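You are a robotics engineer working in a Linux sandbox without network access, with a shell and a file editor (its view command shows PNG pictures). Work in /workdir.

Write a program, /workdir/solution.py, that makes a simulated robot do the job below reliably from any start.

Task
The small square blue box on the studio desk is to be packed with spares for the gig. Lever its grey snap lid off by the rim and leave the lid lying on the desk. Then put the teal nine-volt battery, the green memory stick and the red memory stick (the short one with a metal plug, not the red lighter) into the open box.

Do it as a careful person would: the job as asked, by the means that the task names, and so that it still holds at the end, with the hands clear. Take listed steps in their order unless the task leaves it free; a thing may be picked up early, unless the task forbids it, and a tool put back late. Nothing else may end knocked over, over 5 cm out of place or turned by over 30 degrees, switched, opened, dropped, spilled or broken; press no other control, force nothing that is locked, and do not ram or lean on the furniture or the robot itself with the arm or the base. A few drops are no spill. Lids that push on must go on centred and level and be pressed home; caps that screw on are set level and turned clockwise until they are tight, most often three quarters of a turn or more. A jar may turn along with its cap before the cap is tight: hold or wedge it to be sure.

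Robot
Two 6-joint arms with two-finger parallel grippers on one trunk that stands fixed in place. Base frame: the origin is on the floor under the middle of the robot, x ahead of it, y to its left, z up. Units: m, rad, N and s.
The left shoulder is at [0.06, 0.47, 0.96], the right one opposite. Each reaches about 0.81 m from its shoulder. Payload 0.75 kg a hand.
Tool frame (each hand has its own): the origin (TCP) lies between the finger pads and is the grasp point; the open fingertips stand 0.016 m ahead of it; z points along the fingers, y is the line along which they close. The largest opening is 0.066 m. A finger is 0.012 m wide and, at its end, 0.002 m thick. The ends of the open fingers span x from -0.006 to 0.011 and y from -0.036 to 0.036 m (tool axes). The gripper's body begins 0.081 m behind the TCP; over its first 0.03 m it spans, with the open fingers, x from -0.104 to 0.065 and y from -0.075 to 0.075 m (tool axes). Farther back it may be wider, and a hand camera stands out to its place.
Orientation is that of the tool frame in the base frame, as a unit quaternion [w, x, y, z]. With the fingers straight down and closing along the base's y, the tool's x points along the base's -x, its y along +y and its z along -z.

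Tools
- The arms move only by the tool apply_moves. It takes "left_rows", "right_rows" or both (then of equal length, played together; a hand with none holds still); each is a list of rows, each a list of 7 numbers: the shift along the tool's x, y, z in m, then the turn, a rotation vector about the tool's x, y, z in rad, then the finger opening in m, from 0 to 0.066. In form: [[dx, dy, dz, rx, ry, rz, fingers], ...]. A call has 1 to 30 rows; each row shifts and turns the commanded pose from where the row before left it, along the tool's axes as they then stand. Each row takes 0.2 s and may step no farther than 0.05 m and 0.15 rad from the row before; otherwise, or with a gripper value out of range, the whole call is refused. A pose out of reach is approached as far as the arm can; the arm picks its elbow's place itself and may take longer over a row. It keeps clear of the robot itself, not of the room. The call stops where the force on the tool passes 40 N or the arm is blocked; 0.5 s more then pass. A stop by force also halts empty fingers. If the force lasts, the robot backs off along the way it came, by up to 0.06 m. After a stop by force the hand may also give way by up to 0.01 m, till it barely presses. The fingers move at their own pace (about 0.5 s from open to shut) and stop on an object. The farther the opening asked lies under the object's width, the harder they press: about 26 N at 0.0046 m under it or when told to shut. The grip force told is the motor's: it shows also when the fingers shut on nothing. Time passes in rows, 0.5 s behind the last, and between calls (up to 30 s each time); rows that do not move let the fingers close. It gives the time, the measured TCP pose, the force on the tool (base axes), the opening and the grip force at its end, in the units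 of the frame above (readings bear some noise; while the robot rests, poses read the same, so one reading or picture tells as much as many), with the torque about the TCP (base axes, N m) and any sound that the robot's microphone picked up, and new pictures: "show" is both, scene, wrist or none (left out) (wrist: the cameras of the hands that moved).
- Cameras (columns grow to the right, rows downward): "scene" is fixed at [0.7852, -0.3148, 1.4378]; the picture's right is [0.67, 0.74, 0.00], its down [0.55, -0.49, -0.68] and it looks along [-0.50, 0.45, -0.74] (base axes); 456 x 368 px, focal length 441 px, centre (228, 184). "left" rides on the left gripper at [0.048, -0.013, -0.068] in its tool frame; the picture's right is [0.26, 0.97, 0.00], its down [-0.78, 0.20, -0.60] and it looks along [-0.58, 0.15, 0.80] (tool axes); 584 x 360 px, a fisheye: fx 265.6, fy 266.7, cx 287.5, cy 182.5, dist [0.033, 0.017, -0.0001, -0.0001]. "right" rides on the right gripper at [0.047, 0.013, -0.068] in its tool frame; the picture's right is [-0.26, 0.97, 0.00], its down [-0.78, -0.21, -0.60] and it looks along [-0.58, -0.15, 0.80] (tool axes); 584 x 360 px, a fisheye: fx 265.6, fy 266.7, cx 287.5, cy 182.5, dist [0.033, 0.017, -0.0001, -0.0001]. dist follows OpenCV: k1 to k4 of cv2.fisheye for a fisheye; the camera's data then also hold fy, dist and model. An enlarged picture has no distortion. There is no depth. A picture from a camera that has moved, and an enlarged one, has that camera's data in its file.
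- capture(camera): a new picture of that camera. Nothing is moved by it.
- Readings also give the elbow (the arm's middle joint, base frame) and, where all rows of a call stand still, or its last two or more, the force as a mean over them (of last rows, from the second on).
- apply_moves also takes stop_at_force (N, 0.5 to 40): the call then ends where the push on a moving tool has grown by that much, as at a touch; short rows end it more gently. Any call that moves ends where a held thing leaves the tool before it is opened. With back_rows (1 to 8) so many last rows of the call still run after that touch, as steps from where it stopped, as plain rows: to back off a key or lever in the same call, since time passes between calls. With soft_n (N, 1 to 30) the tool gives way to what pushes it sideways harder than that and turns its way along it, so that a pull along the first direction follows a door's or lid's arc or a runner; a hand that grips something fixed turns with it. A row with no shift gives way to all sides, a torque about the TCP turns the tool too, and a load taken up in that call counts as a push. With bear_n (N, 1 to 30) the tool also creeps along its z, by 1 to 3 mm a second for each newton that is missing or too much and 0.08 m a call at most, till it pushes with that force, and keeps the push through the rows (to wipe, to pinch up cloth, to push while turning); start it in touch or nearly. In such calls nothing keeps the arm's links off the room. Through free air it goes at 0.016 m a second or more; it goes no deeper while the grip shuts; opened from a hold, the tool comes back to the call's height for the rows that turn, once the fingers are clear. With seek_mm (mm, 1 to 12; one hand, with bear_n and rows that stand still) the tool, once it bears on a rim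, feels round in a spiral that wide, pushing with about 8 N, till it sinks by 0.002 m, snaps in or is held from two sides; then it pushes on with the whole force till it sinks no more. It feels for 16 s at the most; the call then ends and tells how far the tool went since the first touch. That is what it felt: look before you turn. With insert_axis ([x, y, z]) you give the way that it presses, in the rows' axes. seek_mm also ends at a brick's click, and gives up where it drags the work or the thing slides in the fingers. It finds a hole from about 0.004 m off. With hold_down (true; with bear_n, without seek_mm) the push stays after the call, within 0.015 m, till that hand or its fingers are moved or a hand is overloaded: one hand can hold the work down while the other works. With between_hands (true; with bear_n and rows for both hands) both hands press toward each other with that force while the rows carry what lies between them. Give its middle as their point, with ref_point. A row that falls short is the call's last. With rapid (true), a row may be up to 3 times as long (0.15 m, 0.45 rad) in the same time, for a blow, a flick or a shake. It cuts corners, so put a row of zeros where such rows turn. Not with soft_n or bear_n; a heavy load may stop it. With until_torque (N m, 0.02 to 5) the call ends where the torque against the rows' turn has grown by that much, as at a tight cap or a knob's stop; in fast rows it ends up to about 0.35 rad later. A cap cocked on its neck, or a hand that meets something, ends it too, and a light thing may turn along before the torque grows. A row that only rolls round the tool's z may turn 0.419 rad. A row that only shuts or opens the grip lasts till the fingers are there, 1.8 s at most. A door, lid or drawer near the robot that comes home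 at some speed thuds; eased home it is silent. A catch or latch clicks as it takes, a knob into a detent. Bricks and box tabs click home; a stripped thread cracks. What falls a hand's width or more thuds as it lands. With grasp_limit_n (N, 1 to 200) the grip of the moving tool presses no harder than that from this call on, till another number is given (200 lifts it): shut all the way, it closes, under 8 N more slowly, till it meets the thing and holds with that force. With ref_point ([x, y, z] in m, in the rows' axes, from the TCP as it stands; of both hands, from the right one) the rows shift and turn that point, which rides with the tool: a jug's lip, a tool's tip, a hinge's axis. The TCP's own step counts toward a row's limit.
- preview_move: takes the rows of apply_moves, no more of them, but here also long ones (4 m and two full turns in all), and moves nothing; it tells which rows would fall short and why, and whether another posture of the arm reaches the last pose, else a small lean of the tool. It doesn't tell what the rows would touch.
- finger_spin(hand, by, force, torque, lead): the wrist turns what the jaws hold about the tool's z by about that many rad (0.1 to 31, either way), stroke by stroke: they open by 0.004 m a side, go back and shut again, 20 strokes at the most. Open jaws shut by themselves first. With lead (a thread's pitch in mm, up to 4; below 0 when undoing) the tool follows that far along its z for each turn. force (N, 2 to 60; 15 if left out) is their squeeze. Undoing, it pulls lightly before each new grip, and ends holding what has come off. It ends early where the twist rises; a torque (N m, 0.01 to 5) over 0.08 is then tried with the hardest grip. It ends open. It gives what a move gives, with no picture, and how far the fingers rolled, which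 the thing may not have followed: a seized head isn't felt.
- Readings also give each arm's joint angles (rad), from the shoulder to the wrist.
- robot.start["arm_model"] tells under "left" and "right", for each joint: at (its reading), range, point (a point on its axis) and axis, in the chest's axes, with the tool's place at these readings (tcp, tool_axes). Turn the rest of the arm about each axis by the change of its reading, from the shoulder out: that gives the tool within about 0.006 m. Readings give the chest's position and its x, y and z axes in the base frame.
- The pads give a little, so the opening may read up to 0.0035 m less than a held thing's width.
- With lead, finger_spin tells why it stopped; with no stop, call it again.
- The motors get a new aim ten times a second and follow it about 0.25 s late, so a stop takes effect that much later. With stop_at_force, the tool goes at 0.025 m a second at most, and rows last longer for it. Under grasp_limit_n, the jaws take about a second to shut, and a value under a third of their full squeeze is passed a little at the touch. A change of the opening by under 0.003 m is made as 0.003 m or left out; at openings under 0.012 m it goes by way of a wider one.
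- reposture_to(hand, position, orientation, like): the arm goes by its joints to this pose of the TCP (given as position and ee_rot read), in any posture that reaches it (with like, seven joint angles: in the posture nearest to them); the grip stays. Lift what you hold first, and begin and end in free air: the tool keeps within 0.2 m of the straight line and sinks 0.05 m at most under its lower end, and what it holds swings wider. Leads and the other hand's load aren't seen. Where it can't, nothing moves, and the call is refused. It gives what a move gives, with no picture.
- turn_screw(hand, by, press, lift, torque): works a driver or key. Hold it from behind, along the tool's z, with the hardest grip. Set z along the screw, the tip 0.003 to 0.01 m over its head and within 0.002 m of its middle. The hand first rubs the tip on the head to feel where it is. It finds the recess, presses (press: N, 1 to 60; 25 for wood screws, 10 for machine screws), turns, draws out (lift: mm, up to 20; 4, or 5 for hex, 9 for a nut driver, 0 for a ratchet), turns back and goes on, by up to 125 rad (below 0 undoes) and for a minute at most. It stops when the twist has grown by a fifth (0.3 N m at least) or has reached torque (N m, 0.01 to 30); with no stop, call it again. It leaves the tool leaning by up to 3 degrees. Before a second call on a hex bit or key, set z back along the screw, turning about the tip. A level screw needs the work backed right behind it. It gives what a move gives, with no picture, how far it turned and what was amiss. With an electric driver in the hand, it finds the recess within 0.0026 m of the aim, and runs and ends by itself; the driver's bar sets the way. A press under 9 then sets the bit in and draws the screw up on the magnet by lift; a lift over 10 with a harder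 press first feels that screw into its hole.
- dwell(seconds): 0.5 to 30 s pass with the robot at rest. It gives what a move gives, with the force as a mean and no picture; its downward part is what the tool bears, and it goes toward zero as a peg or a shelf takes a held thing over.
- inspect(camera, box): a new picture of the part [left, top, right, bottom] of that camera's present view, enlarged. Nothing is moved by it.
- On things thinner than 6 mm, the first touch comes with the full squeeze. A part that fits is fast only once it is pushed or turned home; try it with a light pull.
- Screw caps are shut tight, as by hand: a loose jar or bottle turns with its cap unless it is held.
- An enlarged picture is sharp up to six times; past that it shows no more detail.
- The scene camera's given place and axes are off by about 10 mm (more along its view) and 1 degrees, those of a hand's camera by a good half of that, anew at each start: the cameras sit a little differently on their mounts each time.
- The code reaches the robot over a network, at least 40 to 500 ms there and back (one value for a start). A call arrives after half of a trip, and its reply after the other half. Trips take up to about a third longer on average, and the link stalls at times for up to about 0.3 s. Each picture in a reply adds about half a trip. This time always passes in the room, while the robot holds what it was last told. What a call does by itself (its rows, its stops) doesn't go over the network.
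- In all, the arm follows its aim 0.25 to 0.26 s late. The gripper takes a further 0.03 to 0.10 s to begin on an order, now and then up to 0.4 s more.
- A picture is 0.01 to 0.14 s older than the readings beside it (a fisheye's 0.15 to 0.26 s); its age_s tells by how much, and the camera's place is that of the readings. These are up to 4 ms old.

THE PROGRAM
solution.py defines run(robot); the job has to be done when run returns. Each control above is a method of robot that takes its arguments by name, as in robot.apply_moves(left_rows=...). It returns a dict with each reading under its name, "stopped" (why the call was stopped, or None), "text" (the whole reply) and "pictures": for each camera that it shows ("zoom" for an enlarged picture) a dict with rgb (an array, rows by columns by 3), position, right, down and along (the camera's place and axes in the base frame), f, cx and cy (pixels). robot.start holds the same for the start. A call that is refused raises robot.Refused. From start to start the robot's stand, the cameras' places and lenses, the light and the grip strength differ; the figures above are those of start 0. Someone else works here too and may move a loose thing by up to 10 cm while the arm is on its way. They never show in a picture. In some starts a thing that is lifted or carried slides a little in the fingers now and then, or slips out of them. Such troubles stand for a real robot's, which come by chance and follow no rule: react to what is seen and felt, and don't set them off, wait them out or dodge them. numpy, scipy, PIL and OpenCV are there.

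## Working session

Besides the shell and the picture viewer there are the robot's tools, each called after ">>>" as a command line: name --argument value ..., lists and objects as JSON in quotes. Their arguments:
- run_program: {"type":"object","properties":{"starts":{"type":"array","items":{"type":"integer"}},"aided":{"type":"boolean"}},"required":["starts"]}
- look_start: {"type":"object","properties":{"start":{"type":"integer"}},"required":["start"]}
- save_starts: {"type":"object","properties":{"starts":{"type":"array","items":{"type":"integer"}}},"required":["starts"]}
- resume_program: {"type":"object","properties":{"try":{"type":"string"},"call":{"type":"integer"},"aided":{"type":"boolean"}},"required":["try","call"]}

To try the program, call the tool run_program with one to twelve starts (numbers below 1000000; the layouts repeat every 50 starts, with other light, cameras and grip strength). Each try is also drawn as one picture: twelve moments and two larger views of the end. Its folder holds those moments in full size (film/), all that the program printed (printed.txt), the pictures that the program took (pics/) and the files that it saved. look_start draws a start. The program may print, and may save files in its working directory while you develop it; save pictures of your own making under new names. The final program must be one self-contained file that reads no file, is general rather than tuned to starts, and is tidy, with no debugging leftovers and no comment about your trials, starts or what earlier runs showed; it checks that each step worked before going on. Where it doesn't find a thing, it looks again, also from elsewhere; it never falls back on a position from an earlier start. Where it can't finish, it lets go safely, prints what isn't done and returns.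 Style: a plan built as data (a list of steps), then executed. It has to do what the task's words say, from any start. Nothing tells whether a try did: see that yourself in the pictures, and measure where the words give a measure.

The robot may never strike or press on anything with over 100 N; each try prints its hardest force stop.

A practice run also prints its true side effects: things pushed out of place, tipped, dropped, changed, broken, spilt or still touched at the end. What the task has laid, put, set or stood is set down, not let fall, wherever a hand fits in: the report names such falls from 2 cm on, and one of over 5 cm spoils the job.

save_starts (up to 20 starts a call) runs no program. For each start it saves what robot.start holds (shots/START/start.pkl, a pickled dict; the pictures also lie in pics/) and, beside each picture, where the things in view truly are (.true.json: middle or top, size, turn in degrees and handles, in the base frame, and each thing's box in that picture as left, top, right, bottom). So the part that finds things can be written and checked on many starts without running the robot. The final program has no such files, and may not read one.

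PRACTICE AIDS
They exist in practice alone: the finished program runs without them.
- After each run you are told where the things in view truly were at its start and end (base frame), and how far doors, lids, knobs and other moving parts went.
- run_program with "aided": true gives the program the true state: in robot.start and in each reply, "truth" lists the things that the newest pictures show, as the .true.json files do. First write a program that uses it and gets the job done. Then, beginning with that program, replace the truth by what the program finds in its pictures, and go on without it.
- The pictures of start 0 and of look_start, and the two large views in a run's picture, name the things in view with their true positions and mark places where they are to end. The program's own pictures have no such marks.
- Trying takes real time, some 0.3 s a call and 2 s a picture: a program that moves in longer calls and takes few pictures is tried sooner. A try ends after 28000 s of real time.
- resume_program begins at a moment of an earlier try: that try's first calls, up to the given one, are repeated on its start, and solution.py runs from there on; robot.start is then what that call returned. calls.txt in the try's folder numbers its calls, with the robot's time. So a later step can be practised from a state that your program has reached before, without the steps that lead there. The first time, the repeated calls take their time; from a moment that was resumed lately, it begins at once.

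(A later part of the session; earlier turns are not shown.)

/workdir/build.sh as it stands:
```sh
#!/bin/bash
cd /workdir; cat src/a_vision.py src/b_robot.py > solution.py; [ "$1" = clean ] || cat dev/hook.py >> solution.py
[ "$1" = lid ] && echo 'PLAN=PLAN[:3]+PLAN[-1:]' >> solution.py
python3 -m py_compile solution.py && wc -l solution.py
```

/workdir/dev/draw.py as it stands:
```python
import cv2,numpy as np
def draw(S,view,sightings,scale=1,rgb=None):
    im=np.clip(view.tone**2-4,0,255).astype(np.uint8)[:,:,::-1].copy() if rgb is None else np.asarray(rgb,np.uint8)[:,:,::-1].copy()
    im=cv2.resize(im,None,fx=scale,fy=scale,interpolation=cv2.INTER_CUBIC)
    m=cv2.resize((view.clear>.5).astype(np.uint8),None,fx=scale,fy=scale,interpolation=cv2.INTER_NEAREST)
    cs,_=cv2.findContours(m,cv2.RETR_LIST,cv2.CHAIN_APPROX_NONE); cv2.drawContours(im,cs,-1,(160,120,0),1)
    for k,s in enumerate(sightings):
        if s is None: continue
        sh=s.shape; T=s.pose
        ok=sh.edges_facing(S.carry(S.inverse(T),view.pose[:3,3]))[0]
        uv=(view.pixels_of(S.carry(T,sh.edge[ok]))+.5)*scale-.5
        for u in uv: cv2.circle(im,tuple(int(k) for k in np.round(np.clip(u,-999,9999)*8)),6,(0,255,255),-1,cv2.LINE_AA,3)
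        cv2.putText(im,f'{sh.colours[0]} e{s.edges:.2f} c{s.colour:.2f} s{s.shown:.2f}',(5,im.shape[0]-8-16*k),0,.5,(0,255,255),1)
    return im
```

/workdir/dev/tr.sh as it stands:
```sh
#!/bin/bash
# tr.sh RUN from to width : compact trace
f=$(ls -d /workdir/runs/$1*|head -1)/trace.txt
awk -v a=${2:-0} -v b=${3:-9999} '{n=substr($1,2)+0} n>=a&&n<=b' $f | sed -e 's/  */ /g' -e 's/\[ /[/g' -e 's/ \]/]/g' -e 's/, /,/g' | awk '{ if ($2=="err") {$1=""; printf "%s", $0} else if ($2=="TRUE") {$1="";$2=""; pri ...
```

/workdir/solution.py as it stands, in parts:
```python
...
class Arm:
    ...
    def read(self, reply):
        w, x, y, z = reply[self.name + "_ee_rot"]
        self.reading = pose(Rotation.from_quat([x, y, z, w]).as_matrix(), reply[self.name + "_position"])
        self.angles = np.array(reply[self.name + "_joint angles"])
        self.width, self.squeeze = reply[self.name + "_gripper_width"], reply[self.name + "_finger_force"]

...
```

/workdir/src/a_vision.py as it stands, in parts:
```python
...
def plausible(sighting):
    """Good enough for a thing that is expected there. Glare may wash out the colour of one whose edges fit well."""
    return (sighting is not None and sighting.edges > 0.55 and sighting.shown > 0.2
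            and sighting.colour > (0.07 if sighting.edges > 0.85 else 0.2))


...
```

>>> run_program --starts '[304,311,309,240,241,242,243,244]' --aided true

```text
start 304: the program ran to its end; ended at 185 s after 100 calls; force stops 0; side effects: none; picture: runs/087_start304/film.png
truly, at the start (base frame, m): ear plug box middle [0.44, 0.03, 0.771], turned -90.0 degrees; nine volt battery middle [0.48, -0.19, 0.792], turned -90.0 degrees; memory stick middle [0.426, -0.13, 0.787], turned -90.0 degrees; memory stick middle [0.516, -0.12, 0.787], turned -90.0 degrees; ear plug box lid middle [0.44, 0.03, 0.803], turned -90.0 degrees; laptop lid middle [0.476, -0.241, 0.78], turned to -0.0 degrees (shut 0.0, open 103.0); laptop middle [0.483, -0.241, 0.761], turned -86.0 degrees; white adapter lead middle [0.515, -0.023, 0.759]; usb plug middle [0.516, -0.03, 0.754], turned 80.0 degrees; video adapter middle [0.57, 0.065, 0.755], turned 76.0 degrees; jack plug middle [0.572, -0.044, 0.754], turned 13.0 degrees; loose usb cable middle [0.609, 0.082, 0.755]; usb plug middle [0.624, -0.069, 0.754], turned 38.0 degrees; usb plug middle [0.627, 0.216, 0.754], turned -62.0 degrees; usb hub lead middle [0.678, -0.276, 0.754]
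truly, at the end (base frame, m): ear plug box middle [0.432, 0.03, 0.771], turned -88.0 degrees; nine volt battery middle [0.435, 0.03, 0.762], turned -4.0 degrees; memory stick middle [0.432, 0.033, 0.783], turned -39.0 degrees; memory stick middle [0.432, 0.032, 0.775], turned -40.0 degrees; laptop lid middle [0.476, -0.241, 0.78], turned to -0.0 degrees (shut 0.0, open 103.0); laptop middle [0.483, -0.241, 0.761], turned -86.0 degrees; ear plug box lid middle [0.458, 0.172, 0.761], turned -90.0 degrees; kick fader middle [0.414, -0.548, 0.815], slid to -0.0 (shut 0.0, open 0.08); first f key middle [0.464, -0.574, 0.856], turned to -0.0 degrees (shut 0.0, open 4.0); snare fader middle [0.414, -0.583, 0.815], slid to -0.0 (shut 0.0, open 0.08); first f sharp key middle [0.484, -0.586, 0.865], turned to -0.0 degrees (shut 0.0, open 6.0); first g key middle [0.46, -0.598, 0.855], turned to -0.0 degrees (shut 0.0, open 4.0); first g sharp key middle [0.484, -0.609, 0.865], turned to -0.0 degrees (shut 0.0, open 6.0); hats fader middle [0.414, -0.617, 0.815], slid to -0.0 (shut 0.0, open 0.08); first a key middle [0.46, -0.62, 0.855], turned to -0.0 degrees (shut 0.0, open 4.0); first a sharp key middle [0.484, -0.631, 0.865], turned to -0.0 degrees (shut 0.0, open 6.0)
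truly, parts that move: laptop lid turns from 0 (shut) to 103 (open) degrees: -0 at the start, -0 to -0 on the way, -0 at the end; kick fader slides from 0 (shut) to 80 (open) mm: -0 at the start, -0 to -0 on the way, -0 at the end; first f key turns from 0 (shut) to 4 (open) degrees: -0 at the start, -0 to -0 on the way, -0 at the end; snare fader slides from 0 (shut) to 80 (open) mm: -0 at the start, -0 to -0 on the way, -0 at the end; first f sharp key turns from 0 (shut) to 6 (open) degrees: -0 at the start, -0 to -0 on the way, -0 at the end; first g key turns from 0 (shut) to 4 (open) degrees: -0 at the start, -0 to -0 on the way, -0 at the end; first g sharp key turns from 0 (shut) to 6 (open) degrees: -0 at the start, -0 to -0 on the way, -0 at the end; hats fader slides from 0 (shut) to 80 (open) mm: -0 at the start, -0 to -0 on the way, -0 at the end
Done.

start 311: the program ran to its end; ended at 328 s after 163 calls; force stops 0; side effects: none; picture: runs/087_start311/film.png
truly, at the start (base frame, m): ear plug box middle [0.44, 0.08, 0.771], turned -90.0 degrees; nine volt battery middle [0.48, -0.14, 0.792], turned -90.0 degrees; memory stick middle [0.426, -0.08, 0.787], turned -90.0 degrees; memory stick middle [0.516, -0.07, 0.787], turned -90.0 degrees; laptop lid middle [0.476, -0.191, 0.78], turned to -0.0 degrees (shut 0.0, open 103.0); laptop middle [0.483, -0.191, 0.761], turned -86.0 degrees; ear plug box lid middle [0.44, 0.08, 0.803], turned -90.0 degrees; white adapter lead middle [0.515, 0.027, 0.759]; usb plug middle [0.516, 0.02, 0.754], turned 80.0 degrees; jack plug middle [0.572, 0.006, 0.754], turned 13.0 degrees; kick fader middle [0.414, -0.498, 0.815], slid to -0.0 (shut 0.0, open 0.08); usb plug middle [0.624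, -0.019, 0.754], turned 38.0 degrees; red keyboard octave down button middle [0.575, -0.471, 0.88], slid to -0.0 (shut 0.0, open 0.002); first f key middle [0.464, -0.524, 0.856], turned to -0.0 degrees (shut 0.0, open 4.0)
truly, at the end (base frame, m): ear plug box middle [0.444, 0.088, 0.771], turned -86.0 degrees; nine volt battery middle [0.446, 0.09, 0.762], turned -90.0 degrees; memory stick middle [0.448, 0.082, 0.783], turned -137.0 degrees; memory stick middle [0.448, 0.088, 0.775], turned -139.0 degrees; ear plug box lid middle [0.454, 0.218, 0.761], turned -94.0 degrees; kick fader middle [0.414, -0.498, 0.815], slid to -0.0 (shut 0.0, open 0.08); laptop lid middle [0.476, -0.191, 0.78], turned to -0.0 degrees (shut 0.0, open 103.0); first f key middle [0.464, -0.524, 0.856], turned to -0.0 degrees (shut 0.0, open 4.0); snare fader middle [0.414, -0.533, 0.815], slid to -0.0 (shut 0.0, open 0.08); laptop middle [0.483, -0.191, 0.761], turned -86.0 degrees; first g key middle [0.46, -0.548, 0.855], turned to -0.0 degrees (shut 0.0, open 4.0); hats fader middle [0.414, -0.567, 0.815], slid to -0.0 (shut 0.0, open 0.08); first a key middle [0.46, -0.57, 0.855], turned to -0.0 degrees (shut 0.0, open 4.0); first b key middle [0.465, -0.594, 0.856], turned to -0.0 degrees (shut 0.0, open 4.0); bass fader middle [0.414, -0.602, 0.815], slid to -0.0 (shut 0.0, open 0.08); red keyboard hold button middle [0.576, -0.531, 0.88], slid to -0.0 (shut 0.0, open 0.002)
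truly, parts that move: laptop lid turns from 0 (shut) to 103 (open) degrees: -0 at the start, -0 to -0 on the way, -0 at the end; kick fader slides from 0 (shut) to 80 (open) mm: -0 at the start, -0 to -0 on the way, -0 at the end; red keyboard octave down button slides from 0 (shut) to 2 (open) mm: -0 at the start, -0 to -0 on the way, -0 at the end; first f key turns from 0 (shut) to 4 (open) degrees: -0 at the start, -0 to -0 on the way, -0 at the end; snare fader slides from 0 (shut) to 80 (open) mm: -0 at the start, -0 to -0 on the way, -0 at the end; first g key turns from 0 (shut) to 4 (open) degrees: -0 at the start, -0 to -0 on the way, -0 at the end; first f sharp key turns from 0 (shut) to 6 (open) degrees: -0 at the start, -0 to -0 on the way, -0 at the end; hats fader slides from 0 (shut) to 80 (open) mm: -0 at the start, -0 to -0 on the way, -0 at the end
put the battery into the box: the battery has moved
Done.

start 309: the program ran to its end; ended at 299 s after 158 calls; force stops 0; side effects: none; picture: runs/087_start309/film.png
truly, at the start (base frame, m): ear plug box middle [0.44, 0.13, 0.771], turned -90.0 degrees; nine volt battery middle [0.48, -0.09, 0.792], turned -90.0 degrees; memory stick middle [0.426, -0.03, 0.787], turned -90.0 degrees; memory stick middle [0.516, -0.02, 0.787], turned -90.0 degrees; ear plug box lid middle [0.44, 0.13, 0.803], turned -90.0 degrees; laptop lid middle [0.476, -0.141, 0.78], turned to -0.0 degrees (shut 0.0, open 103.0); laptop middle [0.483, -0.141, 0.761], turned -86.0 degrees; white adapter lead middle [0.515, 0.077, 0.759]; usb plug middle [0.516, 0.07, 0.754], turned 80.0 degrees; video adapter middle [0.57, 0.165, 0.755], turned 76.0 degrees; loose usb cable middle [0.609,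 0.182, 0.755]; usb plug middle [0.627, 0.316, 0.754], turned -62.0 degrees; jack plug middle [0.572, 0.056, 0.754], turned 13.0 degrees
truly, at the end (base frame, m): ear plug box middle [0.446, 0.133, 0.771], turned -86.0 degrees; nine volt battery middle [0.445, 0.135, 0.762], turned -87.0 degrees; memory stick middle [0.449, 0.131, 0.783], turned -135.0 degrees; memory stick middle [0.449, 0.134, 0.775], turned -135.0 degrees; kick fader middle [0.414, -0.448, 0.815], slid to -0.0 (shut 0.0, open 0.08); ear plug box lid middle [0.448, 0.285, 0.761], turned -87.0 degrees; snare fader middle [0.414, -0.483, 0.815], slid to -0.0 (shut 0.0, open 0.08); hats fader middle [0.414, -0.517, 0.815], slid to -0.0 (shut 0.0, open 0.08); laptop lid middle [0.476, -0.141, 0.78], turned to -0.0 degrees (shut 0.0, open 103.0); red keyboard octave down button middle [0.575, -0.421, 0.88], slid to -0.0 (shut 0.0, open 0.002); first b key middle [0.465, -0.544, 0.856], turned to -0.0 degrees (shut 0.0, open 4.0); bass fader middle [0.414, -0.552, 0.815], slid to -0.0 (shut 0.0, open 0.08); laptop middle [0.483, -0.141, 0.761], turned -86.0 degrees; second c key middle [0.465, -0.564, 0.856], turned to -0.0 degrees (shut 0.0, open 4.0); keys fader middle [0.414, -0.586, 0.815], slid to -0.0 (shut 0.0, open 0.08); second d key middle [0.461, -0.588, 0.855], turned to -0.0 degrees (shut 0.0, open 4.0)
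truly, parts that move: laptop lid turns from 0 (shut) to 103 (open) degrees: -0 at the start, -0 to -0 on the way, -0 at the end; kick fader slides from 0 (shut) to 80 (open) mm: -0 at the start, -0 to -0 on the way, -0 at the end; first f key turns from 0 (shut) to 4 (open) degrees: -0 at the start, -0 to -0 on the way, -0 at the end; snare fader slides from 0 (shut) to 80 (open) mm: -0 at the start, -0 to -0 on the way, -0 at the end; first g key turns from 0 (shut) to 4 (open) degrees: -0 at the start, -0 to -0 on the way, -0 at the end; hats fader slides from 0 (shut) to 80 (open) mm: -0 at the start, -0 to -0 on the way, -0 at the end; first a key turns from 0 (shut) to 4 (open) degrees: -0 at the start, -0 to -0 on the way, -0 at the end; first b key turns from 0 (shut) to 4 (open) degrees: -0 at the start, -0 to -0 on the way, -0 at the end
put the battery into the box: the battery has moved
Done.

start 240: the program ran to its end; ended at 337 s after 189 calls; force stops 0; side effects: none; picture: runs/087_start240/film.png
truly, at the start (base frame, m): ear plug box middle [0.44, 0.13, 0.771], turned -90.0 degrees; nine volt battery middle [0.48, -0.09, 0.792], turned -90.0 degrees; memory stick middle [0.426, -0.03, 0.787], turned -90.0 degrees; memory stick middle [0.516, -0.02, 0.787], turned -90.0 degrees; laptop lid middle [0.476, -0.141, 0.78], turned to -0.0 degrees (shut 0.0, open 103.0); ear plug box lid middle [0.44, 0.13, 0.803], turned -90.0 degrees; laptop middle [0.483, -0.141, 0.761], turned -86.0 degrees; white adapter lead middle [0.515, 0.077, 0.759]; usb plug middle [0.516, 0.07, 0.754], turned 80.0 degrees; video adapter middle [0.57, 0.165, 0.755], turned 76.0 degrees; jack plug middle [0.572, 0.056, 0.754], turned 13.0 degrees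; loose usb cable middle [0.61, 0.181, 0.755]; usb plug middle [0.627, 0.315, 0.754], turned -62.0 degrees; usb plug middle [0.624, 0.031, 0.754], turned 38.0 degrees; kick fader middle [0.414, -0.448, 0.815], slid to -0.0 (shut 0.0, open 0.08); first f key middle [0.464, -0.474, 0.856], turned to -0.0 degrees (shut 0.0, open 4.0)
truly, at the end (base frame, m): ear plug box middle [0.443, 0.136, 0.771], turned -83.0 degrees; nine volt battery middle [0.441, 0.142, 0.762], turned -173.0 degrees; memory stick middle [0.443, 0.135, 0.783], turned -122.0 degrees; memory stick middle [0.444, 0.135, 0.775], turned -131.0 degrees; kick fader middle [0.414, -0.448, 0.815], slid to -0.0 (shut 0.0, open 0.08); ear plug box lid middle [0.452, 0.276, 0.761], turned -93.0 degrees; first f key middle [0.464, -0.474, 0.856], turned to -0.0 degrees (shut 0.0, open 4.0); first f sharp key middle [0.484, -0.486, 0.865], turned to -0.0 degrees (shut 0.0, open 6.0); first g sharp key middle [0.484, -0.509, 0.865], turned to -0.0 degrees (shut 0.0, open 6.0); laptop lid middle [0.476, -0.141, 0.78], turned to -0.0 degrees (shut 0.0, open 103.0); red keyboard octave down button middle [0.575, -0.421, 0.88], slid to -0.0 (shut 0.0, open 0.002); first a sharp key middle [0.484, -0.531, 0.865], turned to -0.0 degrees (shut 0.0, open 6.0); laptop middle [0.483, -0.141, 0.761], turned -86.0 degrees; red keyboard arp button middle [0.575, -0.451, 0.88], slid to -0.0 (shut 0.0, open 0.002); keys fader middle [0.414, -0.586, 0.815], slid to -0.0 (shut 0.0, open 0.08); video adapter middle [0.57, 0.165, 0.755], turned 76.0 degrees
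truly, parts that move: laptop lid turns from 0 (shut) to 103 (open) degrees: -0 at the start, -0 to -0 on the way, -0 at the end; kick fader slides from 0 (shut) to 80 (open) mm: -0 at the start, -0 to -0 on the way, -0 at the end; first f key turns from 0 (shut) to 4 (open) degrees: -0 at the start, -0 to -0 on the way, -0 at the end; snare fader slides from 0 (shut) to 80 (open) mm: -0 at the start, -0 to -0 on the way, -0 at the end; first g key turns from 0 (shut) to 4 (open) degrees: -0 at the start, -0 to -0 on the way, -0 at the end; hats fader slides from 0 (shut) to 80 (open) mm: -0 at the start, -0 to -0 on the way, -0 at the end; first a key turns from 0 (shut) to 4 (open) degrees: -0 at the start, -0 to -0 on the way, -0 at the end; first b key turns from 0 (shut) to 4 (open) degrees: -0 at the start, -0 to -0 on the way, -0 at the end
put the battery into the box: the battery is not where it was
put the battery into the box: the box is not where it was
Done.

start 241: the program ran to its end; ended at 168 s after 103 calls; force stops 0; side effects: none; picture: runs/087_start241/film.png
truly, at the start (base frame, m): ear plug box middle [0.44, 0.03, 0.771], turned -90.0 degrees; nine volt battery middle [0.48, -0.19, 0.792], turned -90.0 degrees; memory stick middle [0.426, -0.13, 0.787], turned -90.0 degrees; memory stick middle [0.516, -0.12, 0.787], turned -90.0 degrees; ear plug box lid middle [0.44, 0.03, 0.803], turned -90.0 degrees; laptop lid middle [0.476, -0.241, 0.78], turned to -0.0 degrees (shut 0.0, open 103.0); laptop middle [0.483, -0.241, 0.761], turned -86.0 degrees; white adapter lead middle [0.515, -0.023, 0.759]; usb plug middle [0.516, -0.03, 0.754], turned 80.0 degrees; video adapter middle [0.57, 0.065, 0.755], turned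 76.0 degrees; loose usb cable middle [0.61, 0.081, 0.755]; jack plug middle [0.572, -0.044, 0.754], turned 13.0 degrees; usb plug middle [0.627, 0.215, 0.754], turned -62.0 degrees; usb plug middle [0.624, -0.069, 0.754], turned 38.0 degrees; kick fader middle [0.414, -0.548, 0.815], slid to -0.0 (shut 0.0, open 0.08); red keyboard octave down button middle [0.575, -0.521, 0.88], slid to -0.0 (shut 0.0, open 0.002)
truly, at the end (base frame, m): ear plug box middle [0.438, 0.029, 0.771], turned -88.0 degrees; nine volt battery middle [0.442, 0.027, 0.762], turned -8.0 degrees; memory stick middle [0.44, 0.028, 0.783], turned -38.0 degrees; memory stick middle [0.438, 0.028, 0.775], turned -39.0 degrees; laptop lid middle [0.476, -0.241, 0.78], turned to -0.0 degrees (shut 0.0, open 103.0); laptop middle [0.483, -0.241, 0.761], turned -86.0 degrees; ear plug box lid middle [0.451, 0.172, 0.761], turned -91.0 degrees; first f key middle [0.464, -0.574, 0.856], turned to -0.0 degrees (shut 0.0, open 4.0); first f sharp key middle [0.484, -0.586, 0.865], turned to -0.0 degrees (shut 0.0, open 6.0); first g sharp key middle [0.484, -0.609, 0.865], turned to -0.0 degrees (shut 0.0, open 6.0); first a sharp key middle [0.484, -0.631, 0.865], turned to -0.0 degrees (shut 0.0, open 6.0); white adapter lead middle [0.515, -0.023, 0.759]; usb plug middle [0.516, -0.03, 0.754], turned 80.0 degrees; bass fader middle [0.414, -0.652, 0.815], slid to -0.0 (shut 0.0, open 0.08); usb plug middle [0.627, 0.215, 0.754], turned -62.0 degrees; second c key middle [0.465, -0.664, 0.856], turned to -0.0 degrees (shut 0.0, open 4.0)
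truly, parts that move: laptop lid turns from 0 (shut) to 103 (open) degrees: -0 at the start, -0 to -0 on the way, -0 at the end; kick fader slides from 0 (shut) to 80 (open) mm: -0 at the start, -0 to -0 on the way, -0 at the end; red keyboard octave down button slides from 0 (shut) to 2 (open) mm: -0 at the start, -0 to -0 on the way, -0 at the end; first f key turns from 0 (shut) to 4 (open) degrees: -0 at the start, -0 to -0 on the way, -0 at the end; snare fader slides from 0 (shut) to 80 (open) mm: -0 at the start, -0 to -0 on the way, -0 at the end; first g key turns from 0 (shut) to 4 (open) degrees: -0 at the start, -0 to -0 on the way, -0 at the end; hats fader slides from 0 (shut) to 80 (open) mm: -0 at the start, -0 to -0 on the way, -0 at the end; first a key turns from 0 (shut) to 4 (open) degrees: -0 at the start, -0 to -0 on the way, -0 at the end
Done.

start 242: the program ran to its end; ended at 276 s after 157 calls; force stops 0; side effects: none; picture: runs/087_start242/film.png
truly, at the start (base frame, m): ear plug box middle [0.44, 0.08, 0.771], turned -90.0 degrees; nine volt battery middle [0.48, -0.14, 0.792], turned -90.0 degrees; memory stick middle [0.426, -0.08, 0.787], turned -90.0 degrees; memory stick middle [0.516, -0.07, 0.787], turned -90.0 degrees; ear plug box lid middle [0.44, 0.08, 0.803], turned -90.0 degrees; laptop lid middle [0.476, -0.191, 0.78], turned to -0.0 degrees (shut 0.0, open 103.0); laptop middle [0.483, -0.191, 0.761], turned -86.0 degrees; white adapter lead middle [0.515, 0.027, 0.759]; usb plug middle [0.516, 0.02, 0.754], turned 80.0 degrees; video adapter middle [0.57, 0.115, 0.755], turned 76.0 degrees; kick fader middle [0.414, -0.498, 0.815], slid to -0.0 (shut 0.0, open 0.08); loose usb cable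 middle [0.61, 0.131, 0.755]; first f key middle [0.464, -0.524, 0.856], turned to -0.0 degrees (shut 0.0, open 4.0)
truly, at the end (base frame, m): ear plug box middle [0.439, 0.081, 0.771], turned -89.0 degrees; nine volt battery middle [0.438, 0.079, 0.762], turned -179.0 degrees; memory stick middle [0.445, 0.077, 0.783], turned -141.0 degrees; memory stick middle [0.442, 0.08, 0.775], turned -138.0 degrees; ear plug box lid middle [0.438, 0.221, 0.761], turned -91.0 degrees; laptop lid middle [0.476, -0.191, 0.78], turned to -0.0 degrees (shut 0.0, open 103.0); first f key middle [0.464, -0.524, 0.856], turned to -0.0 degrees (shut 0.0, open 4.0); laptop middle [0.483, -0.191, 0.761], turned -86.0 degrees; snare fader middle [0.414, -0.533, 0.815], slid to -0.0 (shut 0.0, open 0.08); first f sharp key middle [0.484, -0.536, 0.865], turned to -0.0 degrees (shut 0.0, open 6.0); hats fader middle [0.414, -0.567, 0.815], slid to -0.0 (shut 0.0, open 0.08); bass fader middle [0.414, -0.602, 0.815], slid to -0.0 (shut 0.0, open 0.08); video adapter middle [0.57, 0.115, 0.755], turned 76.0 degrees; keys fader middle [0.414, -0.636, 0.815], slid to -0.0 (shut 0.0, open 0.08); usb plug middle [0.627, 0.265, 0.754], turned -62.0 degrees; white adapter lead middle [0.515, 0.027, 0.759]
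truly, parts that move: laptop lid turns from 0 (shut) to 103 (open) degrees: -0 at the start, -0 to -0 on the way, -0 at the end; kick fader slides from 0 (shut) to 80 (open) mm: -0 at the start, -0 to -0 on the way, -0 at the end; first f key turns from 0 (shut) to 4 (open) degrees: -0 at the start, -0 to -0 on the way, -0 at the end; snare fader slides from 0 (shut) to 80 (open) mm: -0 at the start, -0 to -0 on the way, -0 at the end; first g key turns from 0 (shut) to 4 (open) degrees: -0 at the start, -0 to -0 on the way, -0 at the end; hats fader slides from 0 (shut) to 80 (open) mm: -0 at the start, -0 to -0 on the way, -0 at the end; first a key turns from 0 (shut) to 4 (open) degrees: -0 at the start, -0 to -0 on the way, -0 at the end; red keyboard octave down button slides from 0 (shut) to 2 (open) mm: -0 at the start, -0 to -0 on the way, -0 at the end
Done.

start 243: the program ran to its end; ended at 173 s after 106 calls; force stops 0; side effects: none; picture: runs/087_start243/film.png
truly, at the start (base frame, m): ear plug box middle [0.39, 0.08, 0.771], turned -90.0 degrees; nine volt battery middle [0.43, -0.14, 0.792], turned -90.0 degrees; memory stick middle [0.376, -0.08, 0.787], turned -90.0 degrees; memory stick middle [0.466, -0.07, 0.787], turned -90.0 degrees; laptop lid middle [0.426, -0.191, 0.78], turned to -0.0 degrees (shut 0.0, open 103.0); laptop middle [0.433, -0.191, 0.761], turned -86.0 degrees; ear plug box lid middle [0.39, 0.08, 0.803], turned -90.0 degrees; white adapter lead middle [0.465, 0.027, 0.759]; usb plug middle [0.466, 0.02, 0.754], turned 80.0 degrees; jack plug middle [0.522, 0.006, 0.754], turned 13.0 degrees; usb plug middle [0.574, -0.019, 0.754], turned 38.0 degrees; video adapter middle [0.52, 0.115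, 0.755], turned 76.0 degrees; usb hub lead middle [0.628, -0.226, 0.754]; usb hub middle [0.666, -0.07, 0.76], turned -78.0 degrees; loose usb cable middle [0.56, 0.131, 0.755]; lighter middle [0.649, 0.032, 0.757], turned -164.0 degrees
truly, at the end (base frame, m): ear plug box middle [0.39, 0.079, 0.771], turned -91.0 degrees; nine volt battery middle [0.391, 0.077, 0.762], turned -11.0 degrees; memory stick middle [0.391, 0.08, 0.783], turned -41.0 degrees; memory stick middle [0.393, 0.079, 0.775], turned -41.0 degrees; ear plug box lid middle [0.392, 0.226, 0.761], turned -85.0 degrees; kick fader middle [0.364, -0.498, 0.815], slid to -0.0 (shut 0.0, open 0.08); laptop lid middle [0.426, -0.191, 0.78], turned to -0.0 degrees (shut 0.0, open 103.0); first f key middle [0.414, -0.524, 0.856], turned to -0.0 degrees (shut 0.0, open 4.0); laptop middle [0.433, -0.191, 0.761], turned -86.0 degrees; snare fader middle [0.364, -0.533, 0.815], slid to -0.0 (shut 0.0, open 0.08); first g key middle [0.41, -0.548, 0.855], turned to -0.0 degrees (shut 0.0, open 4.0); red keyboard octave down button middle [0.525, -0.471, 0.88], slid to -0.0 (shut 0.0, open 0.002); first a key middle [0.41, -0.57, 0.855], turned to -0.0 degrees (shut 0.0, open 4.0); hats fader middle [0.364, -0.567, 0.815], slid to -0.0 (shut 0.0, open 0.08); first b key middle [0.415, -0.594, 0.856], turned to -0.0 degrees (shut 0.0, open 4.0); bass fader middle [0.364, -0.602, 0.815], slid to -0.0 (shut 0.0, open 0.08)
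truly, parts that move: laptop lid turns from 0 (shut) to 103 (open) degrees: -0 at the start, -0 to -0 on the way, -0 at the end; kick fader slides from 0 (shut) to 80 (open) mm: -0 at the start, -0 to -0 on the way, -0 at the end; first f key turns from 0 (shut) to 4 (open) degrees: -0 at the start, -0 to -0 on the way, -0 at the end; snare fader slides from 0 (shut) to 80 (open) mm: -0 at the start, -0 to -0 on the way, -0 at the end; first f sharp key turns from 0 (shut) to 6 (open) degrees: -0 at the start, -0 to -0 on the way, -0 at the end; first g key turns from 0 (shut) to 4 (open) degrees: -0 at the start, -0 to -0 on the way, -0 at the end; first g sharp key turns from 0 (shut) to 6 (open) degrees: -0 at the start, -0 to -0 on the way, -0 at the end; first a key turns from 0 (shut) to 4 (open) degrees: -0 at the start, -0 to -0 on the way, -0 at the end
Done.

start 244: the program ran to its end; ended at 271 s after 165 calls; force stops 0; side effects: none; picture: runs/087_start244/film.png
truly, at the start (base frame, m): ear plug box middle [0.44, 0.13, 0.771], turned -90.0 degrees; nine volt battery middle [0.48, -0.09, 0.792], turned -90.0 degrees; memory stick middle [0.426, -0.03, 0.787], turned -90.0 degrees; memory stick middle [0.516, -0.02, 0.787], turned -90.0 degrees; laptop lid middle [0.476, -0.141, 0.78], turned to -0.0 degrees (shut 0.0, open 103.0); laptop middle [0.483, -0.141, 0.761], turned -86.0 degrees; ear plug box lid middle [0.44, 0.13, 0.803], turned -90.0 degrees; white adapter lead middle [0.515, 0.077, 0.759]; usb plug middle [0.516, 0.07, 0.754], turned 80.0 degrees; jack plug middle [0.572, 0.056, 0.754], turned 13.0 degrees; usb plug middle [0.624, 0.031, 0.754], turned 38.0 degrees; video adapter middle [0.57, 0.165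, 0.755], turned 76.0 degrees; kick fader middle [0.414, -0.448, 0.815], slid to -0.0 (shut 0.0, open 0.08); usb hub lead middle [0.678, -0.176, 0.754]; red keyboard octave down button middle [0.575, -0.421, 0.88], slid to -0.0 (shut 0.0, open 0.002); first f key middle [0.464, -0.474, 0.856], turned to -0.0 degrees (shut 0.0, open 4.0)
truly, at the end (base frame, m): ear plug box middle [0.435, 0.128, 0.771], turned -90.0 degrees; nine volt battery middle [0.438, 0.135, 0.762], turned -93.0 degrees; memory stick middle [0.435, 0.127, 0.783], turned -131.0 degrees; memory stick middle [0.438, 0.126, 0.775], turned -132.0 degrees; ear plug box lid middle [0.445, 0.268, 0.761], turned -103.0 degrees; first g sharp key middle [0.484, -0.509, 0.865], turned to -0.0 degrees (shut 0.0, open 6.0); laptop lid middle [0.476, -0.141, 0.78], turned to -0.0 degrees (shut 0.0, open 103.0); red keyboard octave down button middle [0.575, -0.421, 0.88], slid to -0.0 (shut 0.0, open 0.002); bass fader middle [0.414, -0.552, 0.815], slid to -0.0 (shut 0.0, open 0.08); laptop middle [0.483, -0.141, 0.761], turned -86.0 degrees; keys fader middle [0.414, -0.586, 0.815], slid to -0.0 (shut 0.0, open 0.08); video adapter middle [0.57, 0.165, 0.755], turned 76.0 degrees; white adapter lead middle [0.515, 0.077, 0.759]; red keyboard cutoff knob middle [0.557, -0.559, 0.886], turned to 108.0 degrees (shut 0.0, open 270.0); guitar fader middle [0.414, -0.621, 0.815], slid to -0.0 (shut 0.0, open 0.08); usb plug middle [0.516, 0.07, 0.754], turned 80.0 degrees
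truly, parts that move: laptop lid turns from 0 (shut) to 103 (open) degrees: -0 at the start, -0 to -0 on the way, -0 at the end; kick fader slides from 0 (shut) to 80 (open) mm: -0 at the start, -0 to -0 on the way, -0 at the end; red keyboard octave down button slides from 0 (shut) to 2 (open) mm: -0 at the start, -0 to -0 on the way, -0 at the end; first f key turns from 0 (shut) to 4 (open) degrees: -0 at the start, -0 to -0 on the way, -0 at the end; snare fader slides from 0 (shut) to 80 (open) mm: -0 at the start, -0 to -0 on the way, -0 at the end; hats fader slides from 0 (shut) to 80 (open) mm: -0 at the start, -0 to -0 on the way, -0 at the end; first b key turns from 0 (shut) to 4 (open) degrees: -0 at the start, -0 to -0 on the way, -0 at the end; bass fader slides from 0 (shut) to 80 (open) mm: -0 at the start, -0 to -0 on the way, -0 at the end
put the red memory stick into the box: the red memory stick is not where it was
Done.
```

```bash
cd /workdir; dev/tr.sh 087_start240 0 400 150 | grep -B9 -A3 "== recover" | cut -c1-150; echo ======; dev/tr.sh 087_start244 0 400 150 | grep -B12 -A1 "== recover"; echo ======;  dev/tr.sh 087_start311 0 400 150 | grep -B9 -A1 "== recover"
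```

```text
 v064_043 OPEN_BOX near e0.95 c0.95 s1.00 at 451,140,750 yaw97 lean2 d 5,7,2
[65] l 374,90,827 lag 4,0,4 w47.8 f0 F7 err 2,4,-2
 v065_044 BATTERY near e1.00 c0.89 s1.00 at 370,85,747 yaw20 lean2 d -2,-1,-1
 v065_045 OPEN_BOX near e0.86 c0.97 s1.00 at 450,139,750 yaw96 lean2 d -2,-1,-0
  T  battery [358,150,758] y-71 t0
[66] l 372,85,796 lag 4,-3,8 w47.8 f0 F7 err 0,-1,0
 v066_046 BATTERY near e0.21 c0.02 s0.91 at 349,99,757 yaw18 lean1 d -21,14,10
 v066_047 BATTERY wide e0.87 c0.96 s0.74 at 353,172,713 yaw105 lean10 d -155,13,-54
 v066_048 BATTERY_ON_EDGE wide e0.61 c0.86 s1.00 at 349,167,712 yaw-73 lean5 d -138,43,-56
[66] == recover
[67] l 373,80,878 lag -2,3,-17 w47.8 f0 F10 err 1,-4,-0
[67] == look_into_box left battery
[68] l 440,144,852 lag -3,-1,3 w62.0 f0 F19 err -0,-3,1
--
  T  battery [451,135,856] y-174 t4
[83] l 452,131,868 lag 0,-2,2 w25.2 f21 F21 err 3,-4,0
 v083_071 BATTERY hand e0.88 c0.72 s0.95 at 453,135,845 yaw96 lean2 d 0,0,-0
 v083_072 OPEN_BOX near e0.97 c0.41 s0.40 at 448,144,749 yaw97 lean0 d -2,6,-0
  T  battery [448,142,821] y-174 t3
[84] l 449,138,832 lag 3,-4,7 w25.2 f21 F7 err 1,-1,-1
 v084_073 BATTERY hand e0.85 c0.72 s0.95 at 449,142,811 yaw96 lean1 d -0,0,0
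 v084_074 OPEN_BOX near e0.62 c0.63 s0.16 at 447,135,748 yaw97 lean2 d -1,-8,-1
 v084_075 OPEN_BOX wide e0.41 c0.88 s0.13 at 446,134,750 yaw7 lean1 d 36,3,2
[84] == recover
  T  battery [447,143,821] y-174 t3
[85] l 448,139,833 lag -1,1,0 w25.2 f22 F18
  T  battery [358,148,799] y-72 t0
======
 v118_080 GREEN_STICK inbox e0.90 c0.95 s1.00 at 438,116,767 yaw-45 lean3 d 5,-3,-3
[118] == pass_over red memory stick
[118] == survey
[119] l 427,125,867 lag -6,5,-19 w61.9 f0 F10 err -1,2,-1
[120] l 361,152,953 lag -1,1,-8 w59.2 f0 F16 err -3,3,0
 v120_081 OPEN_BOX near e0.81 c0.85 s0.95 at 432,114,751 yaw-3 lean1 d -2,-4,2
 v121_082 OPEN_BOX near e0.92 c0.80 s1.00 at 439,117,733 yaw0 lean4 d 3,4,-20
[121] == pick right red memory stick Grip(angle=0,pitch=66)
[122] l 298,301,991 lag -0,-1,-2 w59.2 f0 F16 err -2,1,1
[123] r 368,-44,901 lag -1,-2,3 w39.9 f0 F21 err -1,-1,2
 v123_084 RED_STICK near e0.17 c0.61 s1.00 at 406,-56,768 yaw1 lean0 d -12,-10,-11
 v123_085 RED_STICK wide e0.66 c0.57 s1.00 at 458,-27,777 yaw6 lean2 d -57,-46,7
[123] == recover
[124] r 300,-302,986 lag 2,1,-5 w39.9 f0 F15 err 0,-2,-3
======
[42] l 364,103,952 lag 0,4,2 w60.4 f0 F19 err 1,1,-1
 v042_025 OPEN_BOX near e0.83 c0.95 s0.97 at 435,70,748 yaw-6 lean0 d 3,-2,-0
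 v043_026 OPEN_BOX near e0.85 c0.94 s1.00 at 431,92,725 yaw2 lean3 d -3,22,-23
[43] == pick right battery Grip(angle=180,pitch=78)
[44] l 300,303,988 lag 3,-0,-1 w60.4 f0 F15 err 0,3,-0
[45] r 424,-167,901 lag -1,-2,5 w47.9 f0 F17 err -0,1,3
 v045_028 BATTERY near e0.31 c0.01 s1.00 at 472,-166,781 yaw178 lean2 d 24,5,13
 v045_029 BATTERY wide e1.00 c0.99 s0.91 at 483,-140,778 yaw-1 lean1 d -11,2,9
 v045_030 BATTERY_ON_EDGE wide e0.35 c0.91 s0.93 at 481,-141,772 yaw-13 lean2 d -13,-6,4
[45] == recover
[45] == pass_over battery
```

```bash
cd /workdir && for r in runs/07[89]_* runs/080_* runs/087_*; do awk '/== /{st=$3;k=0} st=="lower_into_box" && /OPEN_BOX near/{k++; print k,$6,$4,$5,$NF}' $r/trace.txt; done | sort -k2,2 | head -24 | tr '\n' ';'; echo; for r in runs/07[89]_* runs/080_* runs/087_*; do awk '/== /{st=$3;k=0} st=="lower_into_box" && /OPEN_BOX near/{k++; print k,$4,$6,$5,$NF}' $r/trace.txt; done | sort -k2,2 | head -12 | tr '\n' ';'; echo;  for r in runs/07[89]_* runs/080_* runs/087_*; do awk '/== /{st=$3;k=0} st=="lower_into_box" && /OPEN_BOX near/{print}' $r/trace.txt; done | wc -l; ls runs/087_start240/v08[34]*.jpg
```

```text
2 s0.16 e0.62 c0.63 -1,-8,-1;2 s0.22 e0.78 c0.84 -3,3,2;1 s0.25 e0.90 c0.77 1,2,-1;1 s0.27 e0.93 c0.87 3,0,3;1 s0.28 e0.91 c0.81 -1,-2,-3;2 s0.29 e0.97 c0.79 -1,1,1;2 s0.29 e1.00 c0.88 1,1,0;2 s0.30 e0.96 c0.58 -2,-2,-0;3 s0.30 e0.90 c0.59 2,3,1;1 s0.31 e0.90 c0.59 2,-1,-2;2 s0.31 e0.65 c0.70 -4,1,-2;2 s0.32 e0.84 c0.85 -1,1,-1;2 s0.32 e0.93 c0.73 -1,-0,-1;1 s0.33 e0.94 c0.35 -2,-2,-1;2 s0.33 e0.96 c0.44 0,-0,0;1 s0.34 e0.89 c0.73 -1,8,-5;1 s0.34 e0.94 c0.65 -2,-3,-0;2 s0.34 e0.71 c0.71 3,-1,-0;2 s0.34 e0.73 c0.77 -1,1,-1;2 s0.34 e0.91 c0.84 1,1,0;1 s0.35 e0.67 c0.81 1,4,2;2 s0.35 e0.74 c0.72 0,0,-0;2 s0.35 e0.81 c0.57 -1,1,0;2 s0.35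 e0.89 c0.67 -1,-0,-1;
2 e0.57 s0.52 c0.67 -5,2,-3;1 e0.60 s0.46 c0.49 -3,16,-4;1 e0.61 s0.42 c0.70 1,1,2;1 e0.62 s0.58 c0.90 -6,15,13;2 e0.62 s0.16 c0.63 -1,-8,-1;2 e0.65 s0.31 c0.70 -4,1,-2;1 e0.67 s0.35 c0.81 1,4,2;2 e0.70 s0.39 c0.45 -2,-0,-1;2 e0.71 s0.34 c0.71 3,-1,-0;2 e0.72 s0.49 c0.47 -2,1,-1;2 e0.73 s0.34 c0.77 -1,1,-1;2 e0.74 s0.35 c0.72 0,0,-0;
251
runs/087_start240/v083_071_BATTERY.jpg
runs/087_start240/v083_072_OPEN_BOX.jpg
runs/087_start240/v084_073_BATTERY.jpg
runs/087_start240/v084_074_OPEN_BOX.jpg
runs/087_start240/v084_075_OPEN_BOX.jpg
```

```bash
cd /workdir && python3 -c "
import cv2,numpy as np
a=[cv2.imread('runs/087_start240/'+n) for n in ('v083_072_OPEN_BOX.jpg','v084_074_OPEN_BOX.jpg')]
cv2.imwrite('viz/a.png',np.hstack(a))"
```

```text
(no output)
```

View /workdir/viz/a.png

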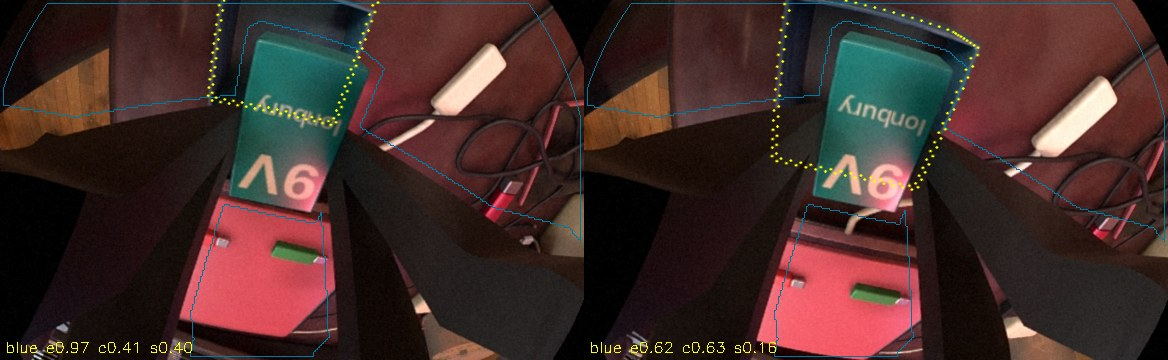

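```bash
cd /workdir && python3 - <<'E'
p='src/a_vision.py'; s=open(p).read()
s=s.replace("sighting.edges > 0.55 and sighting.shown > 0.2\n","sighting.edges > 0.55 and sighting.shown * sighting.shape.size[0] > 0.009\n")
open(p,'w').write(s)
E
./build.sh clean; awk 'length>120' solution.py; python3 - <<'E'
import ast,re
s=open('/workdir/solution.py').read(); t=ast.parse(s)
names=set()
for n in ast.walk(t):
    if isinstance(n,(ast.FunctionDef,ast.ClassDef)): names.add(n.name)
    if isinstance(n,ast.Name) and isinstance(n.ctx,ast.Store): names.add(n.id)
    if isinstance(n,ast.Attribute) and isinstance(n.ctx,ast.Store): names.add(n.attr)
    if isinstance(n,ast.alias): names.add(n.asname or n.name)
print('used once:',[n for n in names if len(re.findall(r'\b'+n+r'\b',s))<2])
E
grep -n -i -E "truth|open\(|start ?[0-9]|pickle|imwrite" solution.py; cp solution.py dev/solution_088.py
```

```text
1422 solution.py
used once: ['run']
754:    A steady hand turns no more than it must, since each turn shifts its readings against the truth.
```

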